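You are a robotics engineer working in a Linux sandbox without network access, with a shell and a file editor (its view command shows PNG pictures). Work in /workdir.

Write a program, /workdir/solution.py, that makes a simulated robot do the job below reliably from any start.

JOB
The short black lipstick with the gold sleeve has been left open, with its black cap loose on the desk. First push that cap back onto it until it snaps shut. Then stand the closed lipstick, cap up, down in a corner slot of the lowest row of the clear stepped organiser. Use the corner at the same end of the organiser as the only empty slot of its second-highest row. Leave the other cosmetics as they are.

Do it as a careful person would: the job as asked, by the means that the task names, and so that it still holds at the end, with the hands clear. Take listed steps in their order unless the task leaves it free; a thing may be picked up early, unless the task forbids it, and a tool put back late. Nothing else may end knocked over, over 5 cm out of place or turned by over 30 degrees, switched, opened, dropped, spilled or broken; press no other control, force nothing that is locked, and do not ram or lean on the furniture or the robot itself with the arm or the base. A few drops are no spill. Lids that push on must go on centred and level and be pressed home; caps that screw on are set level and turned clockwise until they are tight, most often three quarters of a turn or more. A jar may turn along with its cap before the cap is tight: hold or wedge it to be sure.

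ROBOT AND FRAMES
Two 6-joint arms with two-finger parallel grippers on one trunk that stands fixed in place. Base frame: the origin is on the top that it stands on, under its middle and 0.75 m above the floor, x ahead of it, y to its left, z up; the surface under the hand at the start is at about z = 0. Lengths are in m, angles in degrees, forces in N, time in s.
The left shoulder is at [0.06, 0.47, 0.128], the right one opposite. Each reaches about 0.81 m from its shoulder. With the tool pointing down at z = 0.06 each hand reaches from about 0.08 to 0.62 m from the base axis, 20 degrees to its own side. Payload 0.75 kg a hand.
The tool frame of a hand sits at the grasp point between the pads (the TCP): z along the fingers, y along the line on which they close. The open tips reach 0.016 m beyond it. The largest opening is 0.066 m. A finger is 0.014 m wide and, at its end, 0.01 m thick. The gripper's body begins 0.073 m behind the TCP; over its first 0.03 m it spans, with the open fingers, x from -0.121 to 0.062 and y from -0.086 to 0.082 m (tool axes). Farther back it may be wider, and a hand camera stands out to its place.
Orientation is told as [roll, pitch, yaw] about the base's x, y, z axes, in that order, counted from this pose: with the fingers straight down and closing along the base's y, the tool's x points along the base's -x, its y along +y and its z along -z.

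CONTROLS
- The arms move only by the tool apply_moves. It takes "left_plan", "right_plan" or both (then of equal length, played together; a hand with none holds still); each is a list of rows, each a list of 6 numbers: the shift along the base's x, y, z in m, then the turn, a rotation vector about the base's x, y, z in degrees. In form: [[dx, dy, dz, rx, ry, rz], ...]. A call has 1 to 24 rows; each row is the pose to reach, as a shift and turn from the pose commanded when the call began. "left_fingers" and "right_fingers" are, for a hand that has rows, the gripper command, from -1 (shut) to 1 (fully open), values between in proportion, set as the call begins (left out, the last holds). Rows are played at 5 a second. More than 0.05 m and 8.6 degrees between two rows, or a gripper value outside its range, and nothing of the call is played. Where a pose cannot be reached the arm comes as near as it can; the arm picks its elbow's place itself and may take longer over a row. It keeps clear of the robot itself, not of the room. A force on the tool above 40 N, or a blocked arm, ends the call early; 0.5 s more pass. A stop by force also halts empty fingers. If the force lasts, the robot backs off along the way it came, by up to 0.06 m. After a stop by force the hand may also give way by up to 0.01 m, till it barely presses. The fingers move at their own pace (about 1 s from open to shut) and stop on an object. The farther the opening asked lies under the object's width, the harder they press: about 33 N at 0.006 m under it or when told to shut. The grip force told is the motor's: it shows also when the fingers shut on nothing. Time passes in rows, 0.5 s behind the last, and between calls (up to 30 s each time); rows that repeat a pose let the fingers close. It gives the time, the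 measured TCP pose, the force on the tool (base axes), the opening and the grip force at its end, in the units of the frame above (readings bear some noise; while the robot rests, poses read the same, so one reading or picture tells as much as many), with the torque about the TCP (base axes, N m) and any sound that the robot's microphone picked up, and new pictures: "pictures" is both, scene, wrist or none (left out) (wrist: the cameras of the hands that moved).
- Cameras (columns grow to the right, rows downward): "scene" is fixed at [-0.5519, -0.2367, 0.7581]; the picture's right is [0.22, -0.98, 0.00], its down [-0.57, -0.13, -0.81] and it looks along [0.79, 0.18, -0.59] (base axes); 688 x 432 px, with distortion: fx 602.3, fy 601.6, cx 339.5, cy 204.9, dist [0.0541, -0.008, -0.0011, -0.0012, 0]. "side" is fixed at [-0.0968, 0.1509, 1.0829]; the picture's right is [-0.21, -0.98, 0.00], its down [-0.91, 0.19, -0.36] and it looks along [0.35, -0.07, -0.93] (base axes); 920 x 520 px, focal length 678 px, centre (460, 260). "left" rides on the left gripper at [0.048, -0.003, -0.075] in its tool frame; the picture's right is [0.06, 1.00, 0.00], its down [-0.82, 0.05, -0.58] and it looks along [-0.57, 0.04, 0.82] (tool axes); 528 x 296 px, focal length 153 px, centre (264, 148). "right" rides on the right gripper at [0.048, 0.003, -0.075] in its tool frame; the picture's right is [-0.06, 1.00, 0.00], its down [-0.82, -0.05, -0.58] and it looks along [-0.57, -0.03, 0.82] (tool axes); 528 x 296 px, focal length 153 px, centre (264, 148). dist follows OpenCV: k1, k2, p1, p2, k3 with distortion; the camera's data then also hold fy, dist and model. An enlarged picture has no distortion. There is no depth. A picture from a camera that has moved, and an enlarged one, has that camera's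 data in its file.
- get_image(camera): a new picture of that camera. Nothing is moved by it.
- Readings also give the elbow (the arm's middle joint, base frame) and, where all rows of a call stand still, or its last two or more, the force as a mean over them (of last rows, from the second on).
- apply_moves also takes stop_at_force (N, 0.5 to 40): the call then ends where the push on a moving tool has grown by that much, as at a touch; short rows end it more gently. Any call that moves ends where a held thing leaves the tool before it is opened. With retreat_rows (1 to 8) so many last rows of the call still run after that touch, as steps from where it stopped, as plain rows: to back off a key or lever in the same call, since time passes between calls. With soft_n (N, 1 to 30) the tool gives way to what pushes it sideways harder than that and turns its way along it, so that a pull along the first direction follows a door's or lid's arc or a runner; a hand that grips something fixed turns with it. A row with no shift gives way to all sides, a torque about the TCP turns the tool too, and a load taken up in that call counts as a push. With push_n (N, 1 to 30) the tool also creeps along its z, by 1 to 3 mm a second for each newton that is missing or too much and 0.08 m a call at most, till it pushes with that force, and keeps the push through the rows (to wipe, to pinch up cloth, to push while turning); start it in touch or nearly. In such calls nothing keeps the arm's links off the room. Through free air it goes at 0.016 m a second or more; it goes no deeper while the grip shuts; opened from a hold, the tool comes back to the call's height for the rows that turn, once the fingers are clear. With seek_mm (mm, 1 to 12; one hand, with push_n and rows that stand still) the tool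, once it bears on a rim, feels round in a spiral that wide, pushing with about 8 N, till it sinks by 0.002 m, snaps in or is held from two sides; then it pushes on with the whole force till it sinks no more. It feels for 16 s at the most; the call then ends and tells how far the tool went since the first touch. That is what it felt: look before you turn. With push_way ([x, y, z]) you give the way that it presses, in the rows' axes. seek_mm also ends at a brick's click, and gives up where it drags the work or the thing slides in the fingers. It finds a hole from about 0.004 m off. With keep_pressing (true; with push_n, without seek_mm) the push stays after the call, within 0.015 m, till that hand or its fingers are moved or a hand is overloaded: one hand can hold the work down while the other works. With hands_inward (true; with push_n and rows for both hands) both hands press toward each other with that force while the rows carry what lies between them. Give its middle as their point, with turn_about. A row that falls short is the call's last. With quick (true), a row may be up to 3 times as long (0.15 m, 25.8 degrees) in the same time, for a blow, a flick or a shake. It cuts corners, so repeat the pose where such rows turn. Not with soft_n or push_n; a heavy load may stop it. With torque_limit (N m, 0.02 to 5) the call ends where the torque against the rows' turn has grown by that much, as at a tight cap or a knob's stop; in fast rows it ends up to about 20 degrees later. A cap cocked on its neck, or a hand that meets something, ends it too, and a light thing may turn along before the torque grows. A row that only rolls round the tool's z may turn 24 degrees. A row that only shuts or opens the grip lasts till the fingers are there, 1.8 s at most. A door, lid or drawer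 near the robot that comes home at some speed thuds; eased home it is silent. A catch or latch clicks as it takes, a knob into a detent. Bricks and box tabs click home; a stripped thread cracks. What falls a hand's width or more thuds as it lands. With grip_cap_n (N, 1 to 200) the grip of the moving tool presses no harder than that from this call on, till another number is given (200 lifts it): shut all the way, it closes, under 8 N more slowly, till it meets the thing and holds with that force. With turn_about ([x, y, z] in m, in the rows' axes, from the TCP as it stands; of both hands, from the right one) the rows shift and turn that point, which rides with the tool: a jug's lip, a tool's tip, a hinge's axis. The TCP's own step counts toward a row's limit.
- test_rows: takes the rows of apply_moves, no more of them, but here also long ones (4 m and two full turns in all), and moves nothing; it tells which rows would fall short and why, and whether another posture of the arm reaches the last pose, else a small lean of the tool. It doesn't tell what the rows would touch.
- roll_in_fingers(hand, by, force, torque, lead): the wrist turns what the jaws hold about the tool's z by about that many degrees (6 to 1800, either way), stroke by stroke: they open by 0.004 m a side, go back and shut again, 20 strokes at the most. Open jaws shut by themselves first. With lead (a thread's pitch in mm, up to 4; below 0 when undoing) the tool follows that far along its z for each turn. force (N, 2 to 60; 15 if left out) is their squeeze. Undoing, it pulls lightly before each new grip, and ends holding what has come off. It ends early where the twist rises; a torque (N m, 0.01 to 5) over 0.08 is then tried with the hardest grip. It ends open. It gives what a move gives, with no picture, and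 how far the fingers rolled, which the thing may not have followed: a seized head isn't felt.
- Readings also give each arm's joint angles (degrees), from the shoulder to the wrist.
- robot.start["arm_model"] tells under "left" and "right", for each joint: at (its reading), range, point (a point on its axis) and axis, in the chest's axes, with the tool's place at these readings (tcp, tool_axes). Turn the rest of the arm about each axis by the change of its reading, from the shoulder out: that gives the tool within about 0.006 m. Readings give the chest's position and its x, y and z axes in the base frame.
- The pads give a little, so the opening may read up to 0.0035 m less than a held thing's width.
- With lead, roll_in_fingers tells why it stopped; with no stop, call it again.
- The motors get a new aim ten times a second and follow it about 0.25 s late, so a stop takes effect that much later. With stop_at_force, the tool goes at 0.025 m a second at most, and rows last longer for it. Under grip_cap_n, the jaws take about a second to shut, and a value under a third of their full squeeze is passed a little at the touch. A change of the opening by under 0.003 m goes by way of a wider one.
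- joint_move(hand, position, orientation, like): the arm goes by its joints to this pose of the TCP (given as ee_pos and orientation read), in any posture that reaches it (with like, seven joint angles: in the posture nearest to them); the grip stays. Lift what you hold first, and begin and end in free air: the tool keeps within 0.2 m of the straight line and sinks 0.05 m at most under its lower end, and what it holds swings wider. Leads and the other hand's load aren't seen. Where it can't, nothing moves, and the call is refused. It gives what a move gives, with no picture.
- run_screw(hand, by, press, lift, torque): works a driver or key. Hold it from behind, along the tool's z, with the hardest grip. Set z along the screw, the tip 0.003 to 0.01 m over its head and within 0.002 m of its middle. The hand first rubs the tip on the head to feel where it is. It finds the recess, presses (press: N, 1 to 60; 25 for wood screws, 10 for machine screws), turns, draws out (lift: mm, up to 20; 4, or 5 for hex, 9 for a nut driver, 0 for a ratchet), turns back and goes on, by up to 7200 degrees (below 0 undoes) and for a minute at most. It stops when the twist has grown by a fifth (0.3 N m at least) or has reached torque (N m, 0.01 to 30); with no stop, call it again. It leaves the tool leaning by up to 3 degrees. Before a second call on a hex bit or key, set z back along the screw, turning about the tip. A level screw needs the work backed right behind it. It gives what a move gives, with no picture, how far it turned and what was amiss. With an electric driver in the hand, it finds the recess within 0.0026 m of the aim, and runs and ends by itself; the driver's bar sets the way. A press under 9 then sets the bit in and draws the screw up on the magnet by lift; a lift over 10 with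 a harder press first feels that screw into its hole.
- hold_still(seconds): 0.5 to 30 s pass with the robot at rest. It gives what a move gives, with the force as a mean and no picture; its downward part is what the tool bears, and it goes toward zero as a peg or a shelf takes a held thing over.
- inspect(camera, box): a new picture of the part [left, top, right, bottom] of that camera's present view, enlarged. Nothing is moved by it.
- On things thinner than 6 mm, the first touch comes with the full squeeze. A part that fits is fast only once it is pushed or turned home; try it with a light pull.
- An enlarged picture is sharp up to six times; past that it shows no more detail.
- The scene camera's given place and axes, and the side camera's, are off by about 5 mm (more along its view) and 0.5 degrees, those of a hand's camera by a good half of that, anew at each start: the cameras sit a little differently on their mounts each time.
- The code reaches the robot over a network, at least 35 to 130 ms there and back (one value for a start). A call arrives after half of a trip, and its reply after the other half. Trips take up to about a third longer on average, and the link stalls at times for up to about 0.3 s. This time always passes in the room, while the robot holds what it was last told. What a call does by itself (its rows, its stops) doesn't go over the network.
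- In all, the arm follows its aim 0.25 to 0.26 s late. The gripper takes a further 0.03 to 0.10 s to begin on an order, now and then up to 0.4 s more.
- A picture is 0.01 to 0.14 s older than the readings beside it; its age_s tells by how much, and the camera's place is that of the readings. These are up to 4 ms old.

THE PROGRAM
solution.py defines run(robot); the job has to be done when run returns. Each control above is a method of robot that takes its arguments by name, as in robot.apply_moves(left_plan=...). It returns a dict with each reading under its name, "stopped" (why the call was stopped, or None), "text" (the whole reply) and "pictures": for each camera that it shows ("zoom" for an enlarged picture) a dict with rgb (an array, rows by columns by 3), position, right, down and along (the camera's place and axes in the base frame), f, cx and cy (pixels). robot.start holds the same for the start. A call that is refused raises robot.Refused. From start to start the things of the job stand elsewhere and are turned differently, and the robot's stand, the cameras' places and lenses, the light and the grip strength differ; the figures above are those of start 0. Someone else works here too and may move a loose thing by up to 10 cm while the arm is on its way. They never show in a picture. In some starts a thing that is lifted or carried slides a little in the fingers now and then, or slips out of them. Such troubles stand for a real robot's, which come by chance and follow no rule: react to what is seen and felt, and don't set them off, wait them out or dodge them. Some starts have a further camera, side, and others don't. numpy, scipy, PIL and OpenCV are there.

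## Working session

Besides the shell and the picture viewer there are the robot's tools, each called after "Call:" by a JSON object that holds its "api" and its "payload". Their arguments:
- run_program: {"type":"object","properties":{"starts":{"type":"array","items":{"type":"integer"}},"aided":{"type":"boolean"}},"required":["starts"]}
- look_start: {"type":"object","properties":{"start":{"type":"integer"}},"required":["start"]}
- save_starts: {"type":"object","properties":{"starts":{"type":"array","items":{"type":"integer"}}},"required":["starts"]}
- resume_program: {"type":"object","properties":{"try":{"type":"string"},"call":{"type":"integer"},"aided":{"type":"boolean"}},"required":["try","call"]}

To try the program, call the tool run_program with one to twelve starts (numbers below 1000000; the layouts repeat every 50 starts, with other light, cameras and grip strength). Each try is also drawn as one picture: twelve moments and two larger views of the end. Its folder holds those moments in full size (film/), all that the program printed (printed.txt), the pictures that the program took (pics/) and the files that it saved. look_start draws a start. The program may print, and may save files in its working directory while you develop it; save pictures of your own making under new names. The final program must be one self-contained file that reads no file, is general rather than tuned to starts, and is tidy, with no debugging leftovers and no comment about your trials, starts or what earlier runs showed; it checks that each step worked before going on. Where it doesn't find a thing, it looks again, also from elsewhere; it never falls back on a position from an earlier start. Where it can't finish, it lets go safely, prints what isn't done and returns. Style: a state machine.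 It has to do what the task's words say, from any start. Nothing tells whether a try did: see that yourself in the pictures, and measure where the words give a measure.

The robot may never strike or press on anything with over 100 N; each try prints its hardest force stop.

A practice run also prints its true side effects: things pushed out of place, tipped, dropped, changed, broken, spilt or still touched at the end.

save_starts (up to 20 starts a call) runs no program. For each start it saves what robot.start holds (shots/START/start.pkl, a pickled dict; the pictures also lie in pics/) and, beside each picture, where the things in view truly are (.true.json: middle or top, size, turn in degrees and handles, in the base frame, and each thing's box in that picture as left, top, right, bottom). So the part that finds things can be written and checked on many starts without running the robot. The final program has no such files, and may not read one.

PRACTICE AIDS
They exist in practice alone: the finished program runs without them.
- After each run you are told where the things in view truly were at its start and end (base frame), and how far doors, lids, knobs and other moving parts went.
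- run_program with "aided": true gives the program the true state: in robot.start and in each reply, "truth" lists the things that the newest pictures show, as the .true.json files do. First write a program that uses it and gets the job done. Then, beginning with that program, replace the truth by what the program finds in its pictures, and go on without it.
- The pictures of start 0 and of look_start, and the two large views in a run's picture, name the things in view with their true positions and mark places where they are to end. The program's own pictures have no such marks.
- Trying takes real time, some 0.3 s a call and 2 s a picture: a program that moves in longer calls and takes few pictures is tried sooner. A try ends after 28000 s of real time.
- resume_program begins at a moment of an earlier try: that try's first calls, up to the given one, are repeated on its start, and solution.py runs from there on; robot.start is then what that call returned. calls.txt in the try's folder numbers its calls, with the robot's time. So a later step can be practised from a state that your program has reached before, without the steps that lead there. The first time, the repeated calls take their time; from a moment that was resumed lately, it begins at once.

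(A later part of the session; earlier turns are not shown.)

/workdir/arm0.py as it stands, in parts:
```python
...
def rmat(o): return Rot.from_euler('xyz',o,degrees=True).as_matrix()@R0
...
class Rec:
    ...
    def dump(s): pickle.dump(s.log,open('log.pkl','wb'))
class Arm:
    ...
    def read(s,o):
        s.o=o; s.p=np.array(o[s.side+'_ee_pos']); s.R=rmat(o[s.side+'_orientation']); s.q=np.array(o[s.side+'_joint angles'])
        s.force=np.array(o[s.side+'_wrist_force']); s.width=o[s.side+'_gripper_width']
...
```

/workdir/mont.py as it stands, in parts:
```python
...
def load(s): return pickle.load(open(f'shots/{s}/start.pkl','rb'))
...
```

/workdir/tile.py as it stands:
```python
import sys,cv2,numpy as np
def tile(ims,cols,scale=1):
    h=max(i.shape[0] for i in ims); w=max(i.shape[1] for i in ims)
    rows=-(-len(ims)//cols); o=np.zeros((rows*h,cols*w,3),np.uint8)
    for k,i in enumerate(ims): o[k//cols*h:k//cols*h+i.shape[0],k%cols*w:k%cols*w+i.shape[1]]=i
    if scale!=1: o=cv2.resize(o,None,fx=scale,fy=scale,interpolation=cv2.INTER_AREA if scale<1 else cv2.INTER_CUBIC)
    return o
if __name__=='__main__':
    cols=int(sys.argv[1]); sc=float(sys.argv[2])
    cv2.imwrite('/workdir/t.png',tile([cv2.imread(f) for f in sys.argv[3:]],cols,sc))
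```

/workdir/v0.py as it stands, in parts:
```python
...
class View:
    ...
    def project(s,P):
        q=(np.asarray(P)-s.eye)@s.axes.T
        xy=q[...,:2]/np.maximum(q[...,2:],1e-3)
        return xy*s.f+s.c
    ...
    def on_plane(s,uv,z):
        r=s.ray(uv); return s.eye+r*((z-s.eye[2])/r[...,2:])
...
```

```bash
cd /workdir; R=$(ls -d runs/*_start9 | tail -1); echo $R; head -60 $R/printed.txt | cut -c1-170
```

```text
runs/007_start9
cap [125.73 -43.41   2.78] [-0.6  -1.39]
settle 3 [-0.6  1.  -1.3] [ 0.1  0.3 -0.1]
cap [125.5  -43.12   2.84] [-0.67 -1.29]
settle 1 [ 0.2 -0.2 -0.4] [-0.1 -0.1  0.5]
w 0.0187 32.7
held before [-0.49  1.29 39.09] [ 0.11 -0.07]
held [-0.54  0.14 40.36] [-0.23  0.2 ]
lip [ 138.29 -145.48    2.12] [-0.18 -1.24]
settle 3 [-1.  -0.9 -0.6] [-0.1  0.3 -0.3]
settle 2 [-1.   0.3 -0.4] [ 0.1  0.2 -0.3]
want (0, 0) its 7 pred [ 0.58 -0.15] gap 6.9 tilt [-0.13 -0.44]
   down [ 0.35 -0.5  -2.55] [ 0.01  1.67 -0.06 -0.06  0.    0.06] [-1.4 -8.5  5.3] []
   lip moved [-0.5   0.15  1.66] e [ 0.86  0.45 -4.1 ]
   up: lip moved [ 0.18 -0.09 -0.21] e [0.73 2.5  9.58]
settle 1 [ 0.5 -0.3 -0.1] [-0.3 -0.2 -0.1]
want (0.6, 0) its 1 pred [ 0.48 -0.03] gap 8.8 tilt [ 0.35 -0.61]
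   down [ 0.48 -0.79 -2.58] [-0.1   1.96 -0.03  0.01 -0.18 -0.2 ] [-1.4 -9.2  5.6] []
   lip moved [-0.05 -0.31  0.57] e [ 0.92  0.87 -2.95]
   up: lip moved [0.04 0.24 0.03] e [1.52 3.14 9.8 ]
settle 1 [-0.  -0.4 -0.3] [-0.2  0.   0.3]
want (-0.6, 0) its 0 pred [-0.58  0.22] gap 6.3 tilt [ 0.22 -0.25]
   down [-0.66  0.16 -2.44] [ 0.16  1.59  0.06 -0.2  -0.21  0.26] [-2.5 -4.2  5.8] []
   lip moved [-0.16 -0.18  0.84] e [-0.24 -0.37 -3.14]
   up: lip moved [0.25 0.02 0.47] e [0.23 2.06 8.27]
settle 2 [-1.2 -1.7 -0.4] [-0.1  0.2 -0.2]
want (0, 0.6) its 7 pred [-0.05  0.37] gap 7.0 tilt [ 0.06 -0.18]
   down [-0.61  0.1  -2.62] [-0.05  1.56  0.16 -0.01 -0.2  -0.03] [ 0.2 -1.1  8.1] []
   lip moved [-0.11 -0.05  0.82] e [ 0.09 -0.52 -3.48]
   up: lip moved [ 0.08 -0.14 -0.52] e [ 0.18  1.86 10.15]
settle 1 [-0.4  0.6 -0.4] [ 0.  -0.  -0.2]
want (0, -0.6) its 4 pred [-0.2  -0.55] gap 9.3 tilt [ 0.23 -0.48]
   down [-0.56 -1.04 -2.42] [-0.06  2.    0.07 -0.08 -0.13 -0.11] [-1.  -8.3  8.6] []
   lip moved [-0.53  0.02  0.52] e [ 1.32 -0.84 -3.17]
   up: lip moved [-0.39 -0.53 -0.04] e [2.12 1.6  8.42]
settle 2 [-0.1  0.3 -0.2] [-0.   0.1 -0.1]
want (1.1, 0) its 1 pred [0.87 0.17] gap 10.1 tilt [ 0.22 -0.71]
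   down [ 1.55 -0.26 -2.69] [-0.1   2.23 -0.03  0.03 -0.23 -0.2 ] [-2.1 -5.9  8.5] []
   lip moved [-0.39  0.11  1.  ] e [ 0.8   1.55 -3.84]
   up: lip moved [ 0.11  0.26 -0.29] e [1.34 3.92 9.05]
settle 1 [-0.4  0.2  0.8] [ 0.  -0.  -0.2]
want (-1.1, 0) its 1 pred [-0.87 -0.04] gap 5.8 tilt [ 0.23 -0.25]
   down [-0.97 -0.54 -2.72] [ 0.02  1.53 -0.13 -0.07 -0.01 -0.04] [-1.1 -8.1  9.2] []
   lip moved [-0.32 -0.24  1.02] e [ 0.57 -0.63 -3.91]
   up: lip moved [ 0.34 -0.27 -0.78] e [0.7  1.83 8.66]
settle 1 [-0.8  0.2  0.2] [ 0.1  0.3 -0.2]
want (0, 1.1) its 3 pred [0.2  1.08] gap 7.0 tilt [-0.14 -0.28]
   down [ 0.37  0.28 -2.63] [-0.1   1.76 -0.05 -0.15 -0.13 -0.11] [ 0.  -9.   7.3] []
   lip moved [-0.82 -0.24  1.93] e [ 0.3   0.6  -4.57]
   up: lip moved [ 0.06 -0.11 -0.57] e [0.34 2.9  9.44]
settle 2 [ 0.6 -1.2 -0.8] [-0.1  0.1 -0.3]
want (0, -1.1) its 2 pred [-0.06 -0.94] gap 8.0 tilt [ 0.11 -0.41]
   down [-0.16 -1.53 -2.57] [-0.12  1.73  0.09  0.1  -0.25 -0.25] [-0.3 -4.9  8.7] []
   lip moved [-0.04 -0.05  0.62] e [ 1.65 -0.53 -3.32]
   up: lip moved [ 0.33 -0.27 -0.2 ] e [1.48 1.97 9.13]
settle 2 [-0.4  0.5 -0.6] [-0.2  0.1  0.2]
want (1.7, 0) its 7 pred [ 1.65 -0.07] gap 10.4 tilt [-0.1  -0.93]
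   down [ 0.65 -0.14 -2.84] [-0.04  2.32 -0.03  0.01  0.   -0.21] [-3.3 -8.9  9.3] []
   lip moved [-1.   -0.72  2.74] e [ 0.96  1.1  -5.66]
   up: lip moved [-0.13 -0.25 -0.65] e [0.74 3.45 9.  ]
settle 2 [-0.7  0.3 -0.2] [ 0.1 -0.  -0.3]
```

```bash
cd /workdir; python3 - <<'E'
import pickle
from tile import tile
import cv2, numpy as np
L=pickle.load(open('runs/007_start9/log.pkl','rb'))
ims=[];flag=False;last=None
for n,k,o in L:
    if n=='apply_moves':
        flag=len(k['right_plan'])>=9 and 'push_n' not in k or 'push_n' in k
        last=o
    if n=='inspect' and flag:
        t={x['name']:x for x in o['truth']}
        print(len(ims),last['right_ee_pos'],last['right_wrist_force'],[(t[x]['centre'],t[x]['tilt']) for x in('black lipstick','black lipstick cap') if x in t])
        ims.append(o['pictures']['zoom']['rgb'][30:230,190:350,::-1]); flag=False
Z=[o['pictures']['zoom']['rgb'][...,::-1] for n,k,o in L if n=='inspect']
cv2.imwrite('t.png',tile(ims[2:],8,1.5)); cv2.imwrite('t1.png',tile(Z[-2:],2,1.3))
E
```

```text
0 [0.1287, -0.0549, 0.0777] [-1.5, -14.4, -0.3] [([0.141, -0.153, 0.014], 0), ([0.13, -0.05, 0.021], 0)]
1 [0.1366, -0.1467, 0.0911] [-1.4, -8.5, 5.3] [([0.141, -0.153, 0.014], 1), ([0.141, -0.152, 0.07], 1)]
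2 [0.1372, -0.1465, 0.0909] [-1.4, -9.2, 5.6] [([0.141, -0.153, 0.014], 0), ([0.141, -0.152, 0.07], 1)]
3 [0.1356, -0.1475, 0.0913] [-2.5, -4.2, 5.8] [([0.141, -0.153, 0.014], 0), ([0.14, -0.153, 0.07], 1)]
4 [0.1355, -0.1474, 0.0913] [0.2, -1.1, 8.1] [([0.141, -0.153, 0.014], 1), ([0.14, -0.153, 0.07], 1)]
5 [0.1371, -0.1476, 0.0912] [-1.0, -8.3, 8.6] [([0.141, -0.153, 0.014], 1), ([0.141, -0.153, 0.07], 2)]
6 [0.1366, -0.1458, 0.091] [-2.1, -5.9, 8.5] [([0.141, -0.153, 0.014], 1), ([0.141, -0.151, 0.07], 1)]
7 [0.136, -0.1483, 0.0913] [-1.1, -8.1, 9.2] [([0.141, -0.153, 0.014], 1), ([0.14, -0.153, 0.07], 1)]
8 [0.1355, -0.147, 0.0912] [0.0, -9.0, 7.3] [([0.141, -0.154, 0.014], 1), ([0.14, -0.152, 0.07], 1)]
9 [0.1372, -0.1481, 0.0912] [-0.3, -4.9, 8.7] [([0.141, -0.154, 0.014], 1), ([0.142, -0.153, 0.07], 1)]
10 [0.1361, -0.1468, 0.0909] [-3.3, -8.9, 9.3] [([0.141, -0.154, 0.014], 1), ([0.141, -0.152, 0.07], 1)]
11 [0.1346, -0.1465, 0.0911] [-1.9, -8.5, 6.5] [([0.141, -0.154, 0.014], 1), ([0.139, -0.152, 0.07], 2)]
12 [0.1355, -0.1477, 0.0909] [-2.7, -6.2, 7.6] [([0.14, -0.154, 0.014], 1), ([0.14, -0.153, 0.07], 2)]
13 [0.1389, -0.1439, 0.0833] [3.1, 1.5, 20.7] [([0.14, -0.152, 0.014], 3), ([0.142, -0.149, 0.063], 8)]
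14 [0.1383, -0.1458, 0.0815] [1.6, -2.1, 8.4] [([0.139, -0.152, 0.014], 2), ([0.142, -0.151, 0.062], 7)]
15 [0.138, -0.1454, 0.0694] [1.5, 3.6, 13.0] [([0.139, -0.152, 0.014], 4), ([0.142, -0.151, 0.05], 6)]
16 [0.1385, -0.144, 0.0682] [2.3, 3.7, 24.8] [([0.139, -0.151, 0.014], 5), ([0.142, -0.15, 0.049], 5)]
17 [0.1383, -0.1433, 0.0677] [1.6, 2.4, 25.4] [([0.14, -0.15, 0.014], 4), ([0.142, -0.149, 0.049], 4)]
```

View /workdir/t.png

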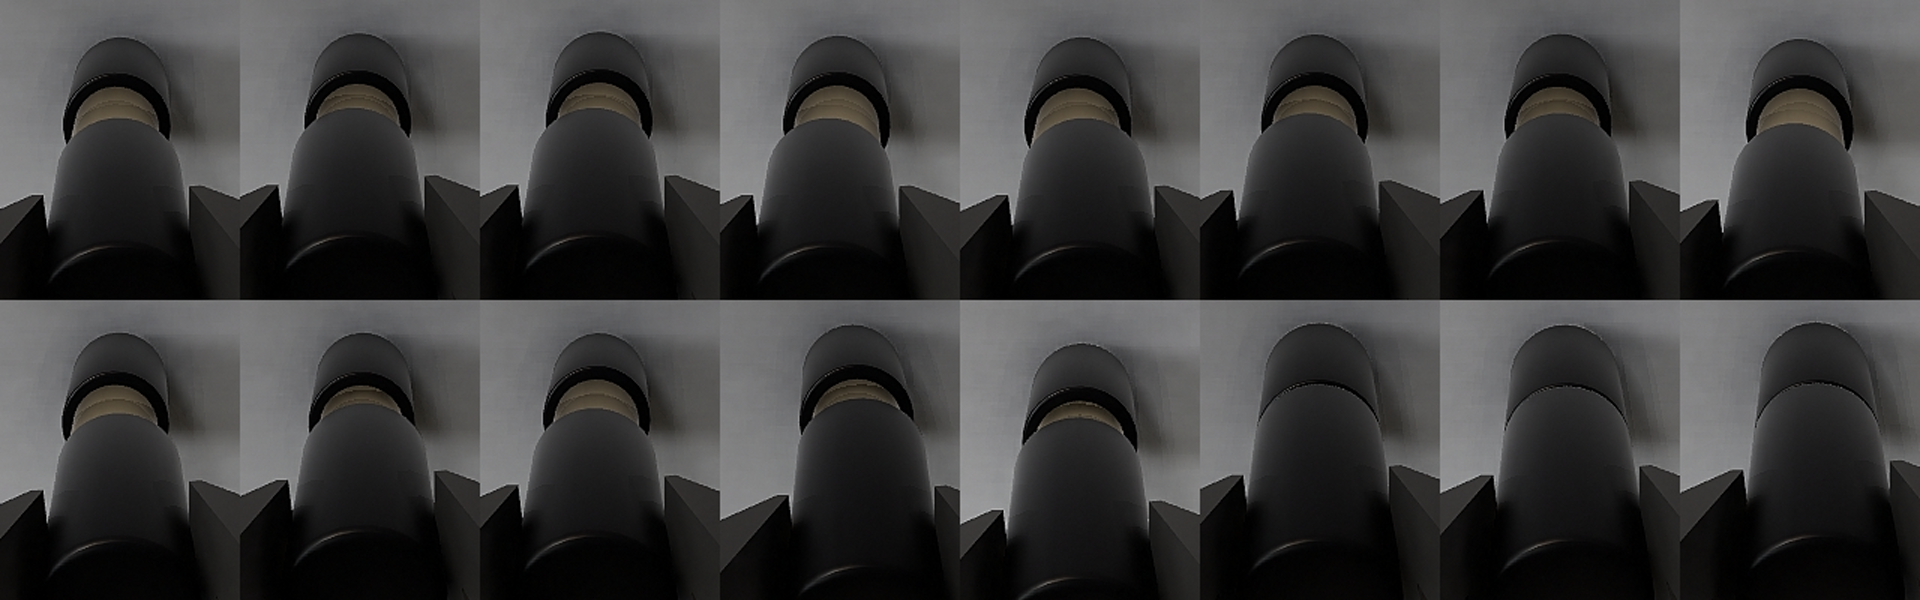

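View /workdir/t1.png

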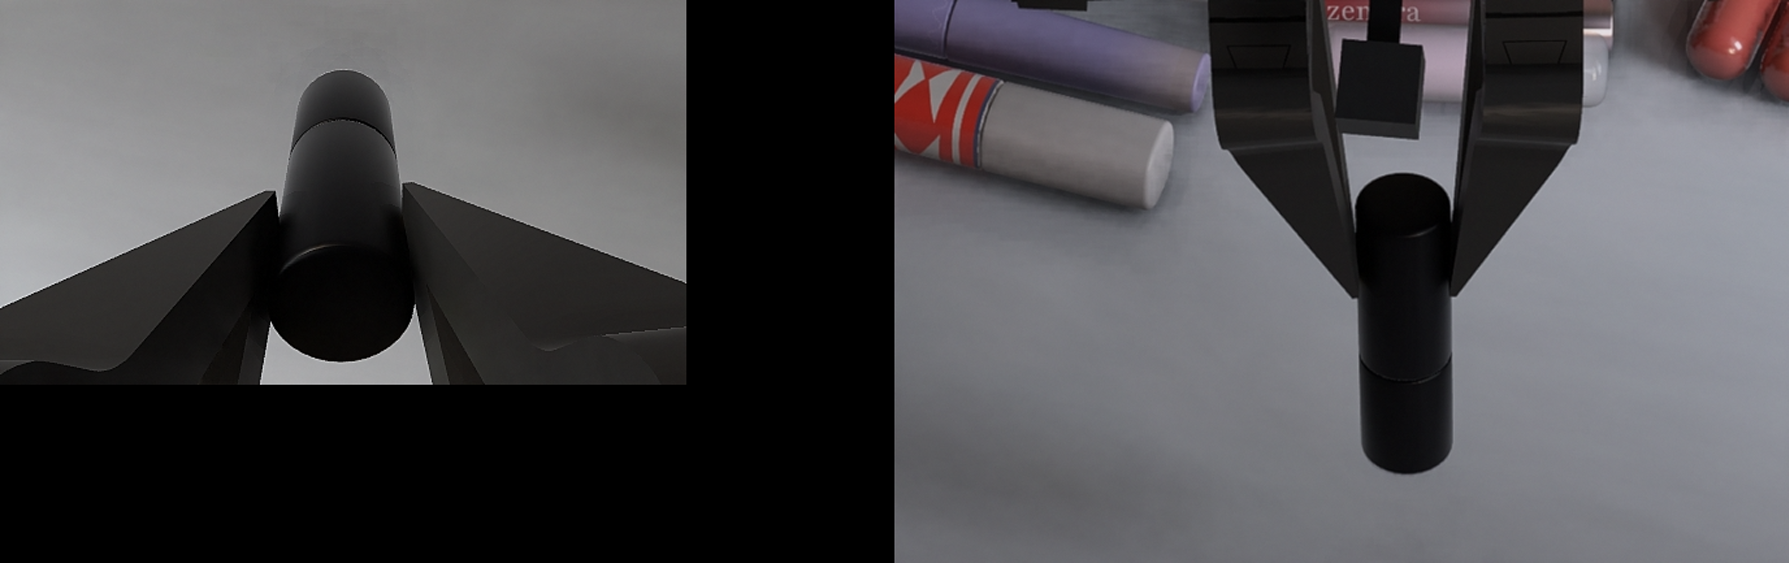

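```bash
cd /workdir; head -24 runs/007_start9/calls.txt | cut -c1-120; cat > e5.py <<'E'
def run(robot):
    np.set_printoptions(precision=2,suppress=True,linewidth=200)
    r=Rec(robot)
    try:
        print(list(robot.start.keys()), list(robot.start['pictures']))
        r.apply_moves(right_plan=[[0,-.02*i,.02*i,0,0,0] for i in range(1,8)])
        c=View(r.get_image(camera='side')['pictures']['side'])
        for ori in ([0,-150,45],[0,-175,45]):
            o=r.joint_move(hand='right',position=[.3,-.22,.62],orientation=ori); print(o['right_ee_pos'],o['right_orientation'])
            P=np.array(o['right_ee_pos'])+rmat(o['right_orientation'])@[0,0,.035]; u,v=c.project(P)
            r.inspect(camera='side',box=[int(u-76),int(v-43),int(u+76),int(v+43)])
        r.joint_move(hand='right',position=[.25,-.22,.25],orientation=[0,0,45])
        for p,yaw in (([.33,-.16,.19],0),([.30,-.15,.17],-90),([.33,-.17,.17],180),([.35,-.18,.14],180),([.35,-.18,.115],180)):
            o=r.joint_move(hand='right',position=p,orientation=[0,0,yaw]); print(o['right_ee_pos'],o['right_orientation'])
            w=View(r.get_image(camera='right')['pictures']['right']); u,v=w.project([.375,-.13,.03]); u=np.clip(u,132,396); v=np.clip(v,74,222)
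            r.inspect(camera='right',box=[int(u-132),int(v-74),int(u+132),int(v+74)])
        for cam in ('scene','side'):
            c=View(r.get_image(camera=cam)['pictures'][cam]); u,v=c.project([.38,-.15,.1]); r.inspect(camera=cam,box=[int(u-110),int(v-70),int(u+110),int(v+70)])
    finally:
        r.dump()
E
cat v0.py arm0.py e5.py > solution.py
```

```text
1 3.0 s apply_moves
2 6.0 s apply_moves
3 6.2 s inspect
4 7.4 s apply_moves
5 8.4 s apply_moves
6 9.5 s apply_moves
7 10.7 s apply_moves
8 10.8 s inspect
9 12.6 s apply_moves
10 13.6 s apply_moves
11 13.8 s inspect
12 15.8 s apply_moves
13 16.0 s inspect
14 17.9 s apply_moves
15 18.0 s inspect
16 20.0 s apply_moves
17 20.1 s get_image
18 20.3 s inspect
19 21.4 s apply_moves
20 22.5 s apply_moves
21 23.6 s apply_moves
22 24.6 s apply_moves
23 25.7 s apply_moves
24 26.8 s apply_moves
```

Call:
{"api": "resume_program", "payload": {"try": "runs/007_start9", "call": 14}}

```text
start 9: the program crashed; ended at 25 s after 4 calls; force stops 0; side effects: lipstick black/cap is still touched; picture: runs/008_start9/film.png
truly, at the start (base frame, m): black lipstick middle [0.141, -0.153, 0.014], turned 133.0 degrees; front row sixth slot top [0.35, -0.18, 0.003], turned -89.0 degrees; plastic sticker wallet middle [0.353, 0.474, 0.014], turned -72.0 degrees; canister lid middle [0.494, 0.618, 0.108], turned -30.0 degrees; purple exercise book middle [0.33, 0.442, 0.01], turned -85.0 degrees; colourful sticker magazine middle [0.351, 0.415, 0.006], turned -87.0 degrees; lower puzzle magazine middle [0.343, 0.419, 0.002], turned -87.0 degrees; white charger cord middle [0.498, 0.566, 0.039]; white charger plug middle [0.573, 0.494, 0.087], turned -131.0 degrees; lamp head middle [0.55, 0.62, 0.153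], turned to -0.1 degrees (shut -15.0, open 50.0); yellow lamb figure middle [0.526, 0.424, 0.026], turned -55.0 degrees; mint pen cap middle [0.566, 0.321, 0.13], turned -59.0 degrees; red and white canister middle [0.494, 0.618, 0.056], turned -30.0 degrees; clear green box lid middle [0.592, 0.434, 0.073], turned to -0.0 degrees (shut 0.0, open 115.0); clear jar lid middle [0.584, 0.497, 0.055], turned -90.0 degrees; sweet tub lid middle [0.451, -0.58, 0.109], turned -128.0 degrees
truly, at the end (base frame, m): black lipstick middle [0.141, -0.153, 0.014], turned 133.0 degrees; front row sixth slot top [0.35, -0.18, 0.003], turned -89.0 degrees; black lipstick cap middle [0.313, -0.212, 0.631], turned -38.0 degrees; plastic sticker wallet middle [0.353, 0.474, 0.014], turned -72.0 degrees; canister lid middle [0.494, 0.618, 0.108], turned -30.0 degrees; purple exercise book middle [0.33, 0.442, 0.01], turned -85.0 degrees; colourful sticker magazine middle [0.351, 0.415, 0.006], turned -87.0 degrees; lower puzzle magazine middle [0.343, 0.419, 0.002], turned -87.0 degrees; white charger cord middle [0.498, 0.566, 0.039]; white charger plug middle [0.573, 0.494, 0.087], turned -131.0 degrees; lamp head middle [0.55, 0.62, 0.153], turned to -0.1 degrees (shut -15.0, open 50.0); yellow lamb figure middle [0.526, 0.424, 0.026], turned -55.0 degrees; mint pen cap middle [0.566, 0.321, 0.13], turned -59.0 degrees; red and white canister middle [0.494, 0.618, 0.056], turned -30.0 degrees; clear green box lid middle [0.592, 0.434, 0.073], turned to -0.0 degrees (shut 0.0, open 115.0); clear jar lid middle [0.584, 0.497, 0.055], turned -90.0 degrees
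truly, parts that move: lamp head turns from -15 (shut) to 50 (open) degrees: -0.1 at the start, -0.1 to -0.1 on the way, -0.1 at the end; clear green box lid turns from 0 (shut) to 115 (open) degrees: -0 at the start, -0 to -0 on the way, -0 at the end; black lipstick sleeve turns from 0 (shut) to 300 (open) degrees: -0 at the start, -0 to -0 on the way, -0 at the end; black lipstick bullet slides from 0 (shut) to 14 (open) mm: -0 at the start, -0 to -0 on the way, -0 at the end
['stopped', 'text', 'time', 'left_ee_pos', 'left_orientation', 'left_wrist_force', 'left_moment', 'left_gripper_width', 'left_grip_force', 'left_joint angles', 'left_elbow', 'right_ee_pos', 'right_orientation', 'right_wrist_force', 'right_moment', 'right_gripper_width', 'right_grip_force', 'right_joint angles', 'right_elbow', "right joints allow a turn about the tool's z of", 'chest position', 'chest axes', 'pictures', 'arm_model'] []
[0.303, -0.218, 0.6133] [177.1, -31.1, -134.2]
Traceback (most recent call last):
  File "solution.py", line 196, in run
    r.inspect(camera='side',box=[int(u-76),int(v-43),int(u+76),int(v+43)])
    ~~~~~~~~~^^^^^^^^^^^^^^^^^^^^^^^^^^^^^^^^^^^^^^^^^^^^^^^^^^^^^^^^^^^^^
  File "solution.py", line 122, in f
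    o=getattr(s._r,n)(**k); s.log.append((n,k,o)); return o
Refused: 591 is not a number from 0 to 520
```

```bash
cd /workdir; python3 - <<'E'
s=open('e5.py').read()
s=s.replace("position=[.3,-.22,.62]","position=T.tolist()").replace("        for ori in","        T=c.on_plane(np.array([460.,200.]),.58); T=c.on_plane(np.clip(c.project([.3,-.2,.58]),[150,110],[770,410]),.58); print(T)\n        for ori in").replace("print(list(robot.start.keys()), list(robot.start['pictures']))","pass")
open('e5.py','w').write(s)
E
cat v0.py arm0.py e5.py > solution.py
```

```text
(no output)
```

Call:
{"api": "resume_program", "payload": {"try": "runs/007_start9", "call": 14}}

```text
start 9: the program crashed; ended at 25 s after 5 calls; force stops 0; side effects: lipstick black/cap is still touched; picture: runs/009_start9/film.png
truly, at the start (base frame, m): black lipstick middle [0.141, -0.153, 0.014], turned 133.0 degrees; front row sixth slot top [0.35, -0.18, 0.003], turned -89.0 degrees; plastic sticker wallet middle [0.353, 0.474, 0.014], turned -72.0 degrees; canister lid middle [0.494, 0.618, 0.108], turned -30.0 degrees; purple exercise book middle [0.33, 0.442, 0.01], turned -85.0 degrees; colourful sticker magazine middle [0.351, 0.415, 0.006], turned -87.0 degrees; lower puzzle magazine middle [0.343, 0.419, 0.002], turned -87.0 degrees; white charger cord middle [0.498, 0.566, 0.039]; white charger plug middle [0.573, 0.494, 0.087], turned -131.0 degrees; lamp head middle [0.55, 0.62, 0.153], turned to -0.1 degrees (shut -15.0, open 50.0); yellow lamb figure middle [0.526, 0.424, 0.026], turned -55.0 degrees; mint pen cap middle [0.566, 0.321, 0.13], turned -59.0 degrees; red and white canister middle [0.494, 0.618, 0.056], turned -30.0 degrees; clear green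 box lid middle [0.592, 0.434, 0.073], turned to -0.0 degrees (shut 0.0, open 115.0); clear jar lid middle [0.584, 0.497, 0.055], turned -90.0 degrees; sweet tub lid middle [0.451, -0.58, 0.109], turned -128.0 degrees
truly, at the end (base frame, m): black lipstick middle [0.141, -0.153, 0.014], turned 133.0 degrees; front row sixth slot top [0.35, -0.18, 0.003], turned -89.0 degrees; black lipstick cap middle [0.247, -0.169, 0.591], turned -45.0 degrees; plastic sticker wallet middle [0.353, 0.474, 0.014], turned -72.0 degrees; canister lid middle [0.494, 0.618, 0.108], turned -30.0 degrees; purple exercise book middle [0.33, 0.442, 0.01], turned -85.0 degrees; colourful sticker magazine middle [0.351, 0.415, 0.006], turned -87.0 degrees; lower puzzle magazine middle [0.343, 0.419, 0.002], turned -87.0 degrees; white charger cord middle [0.498, 0.566, 0.039]; white charger plug middle [0.573, 0.494, 0.087], turned -131.0 degrees; lamp head middle [0.55, 0.62, 0.153], turned to -0.1 degrees (shut -15.0, open 50.0); yellow lamb figure middle [0.526, 0.424, 0.026], turned -55.0 degrees; mint pen cap middle [0.566, 0.321, 0.13], turned -59.0 degrees; red and white canister middle [0.494, 0.618, 0.056], turned -30.0 degrees; clear green box lid middle [0.592, 0.434, 0.073], turned to -0.0 degrees (shut 0.0, open 115.0); clear jar lid middle [0.584, 0.497, 0.055], turned -90.0 degrees
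truly, parts that move: lamp head turns from -15 (shut) to 50 (open) degrees: -0.1 at the start, -0.1 to -0.1 on the way, -0.1 at the end; clear green box lid turns from 0 (shut) to 115 (open) degrees: -0 at the start, -0 to -0 on the way, -0 at the end; black lipstick sleeve turns from 0 (shut) to 300 (open) degrees: -0 at the start, -0 to -0 on the way, -0 at the end; black lipstick bullet slides from 0 (shut) to 14 (open) mm: -0 at the start, -0 to -0 on the way, -0 at the end
[ 0.23 -0.18  0.58]
[0.2363, -0.1747, 0.5731] [-179.9, -31.2, -135.5]
Traceback (most recent call last):
  File "solution.py", line 195, in run
    o=r.joint_move(hand='right',position=T.tolist(),orientation=ori); print(o['right_ee_pos'],o['right_orientation'])
  File "solution.py", line 122, in f
    o=getattr(s._r,n)(**k); s.log.append((n,k,o)); return o
Refused: it found no way there; nothing moved
```

```bash
cd /workdir; python3 - <<'E'
import pickle,glob
from tile import tile
import cv2, numpy as np
R=sorted(glob.glob('runs/*_start9'))[-1]
L=pickle.load(open(R+'/log.pkl','rb'))
Z=[o['pictures']['zoom']['rgb'][...,::-1] for n,k,o in L if n=='inspect']
cv2.imwrite('t1.png',tile([(255*(z[60:460,200:720]/255.)**.5).astype(np.uint8) for z in Z[:2]],2,1.3))
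cv2.imwrite('t.png',tile(Z[2:7]+[cv2.resize(Z[7],None,fx=.68,fy=.68)],3,1.2))
E
```

```text
Traceback (most recent call last):
  File "<stdin>", line 8, in <module>
IndexError: list index out of range
```

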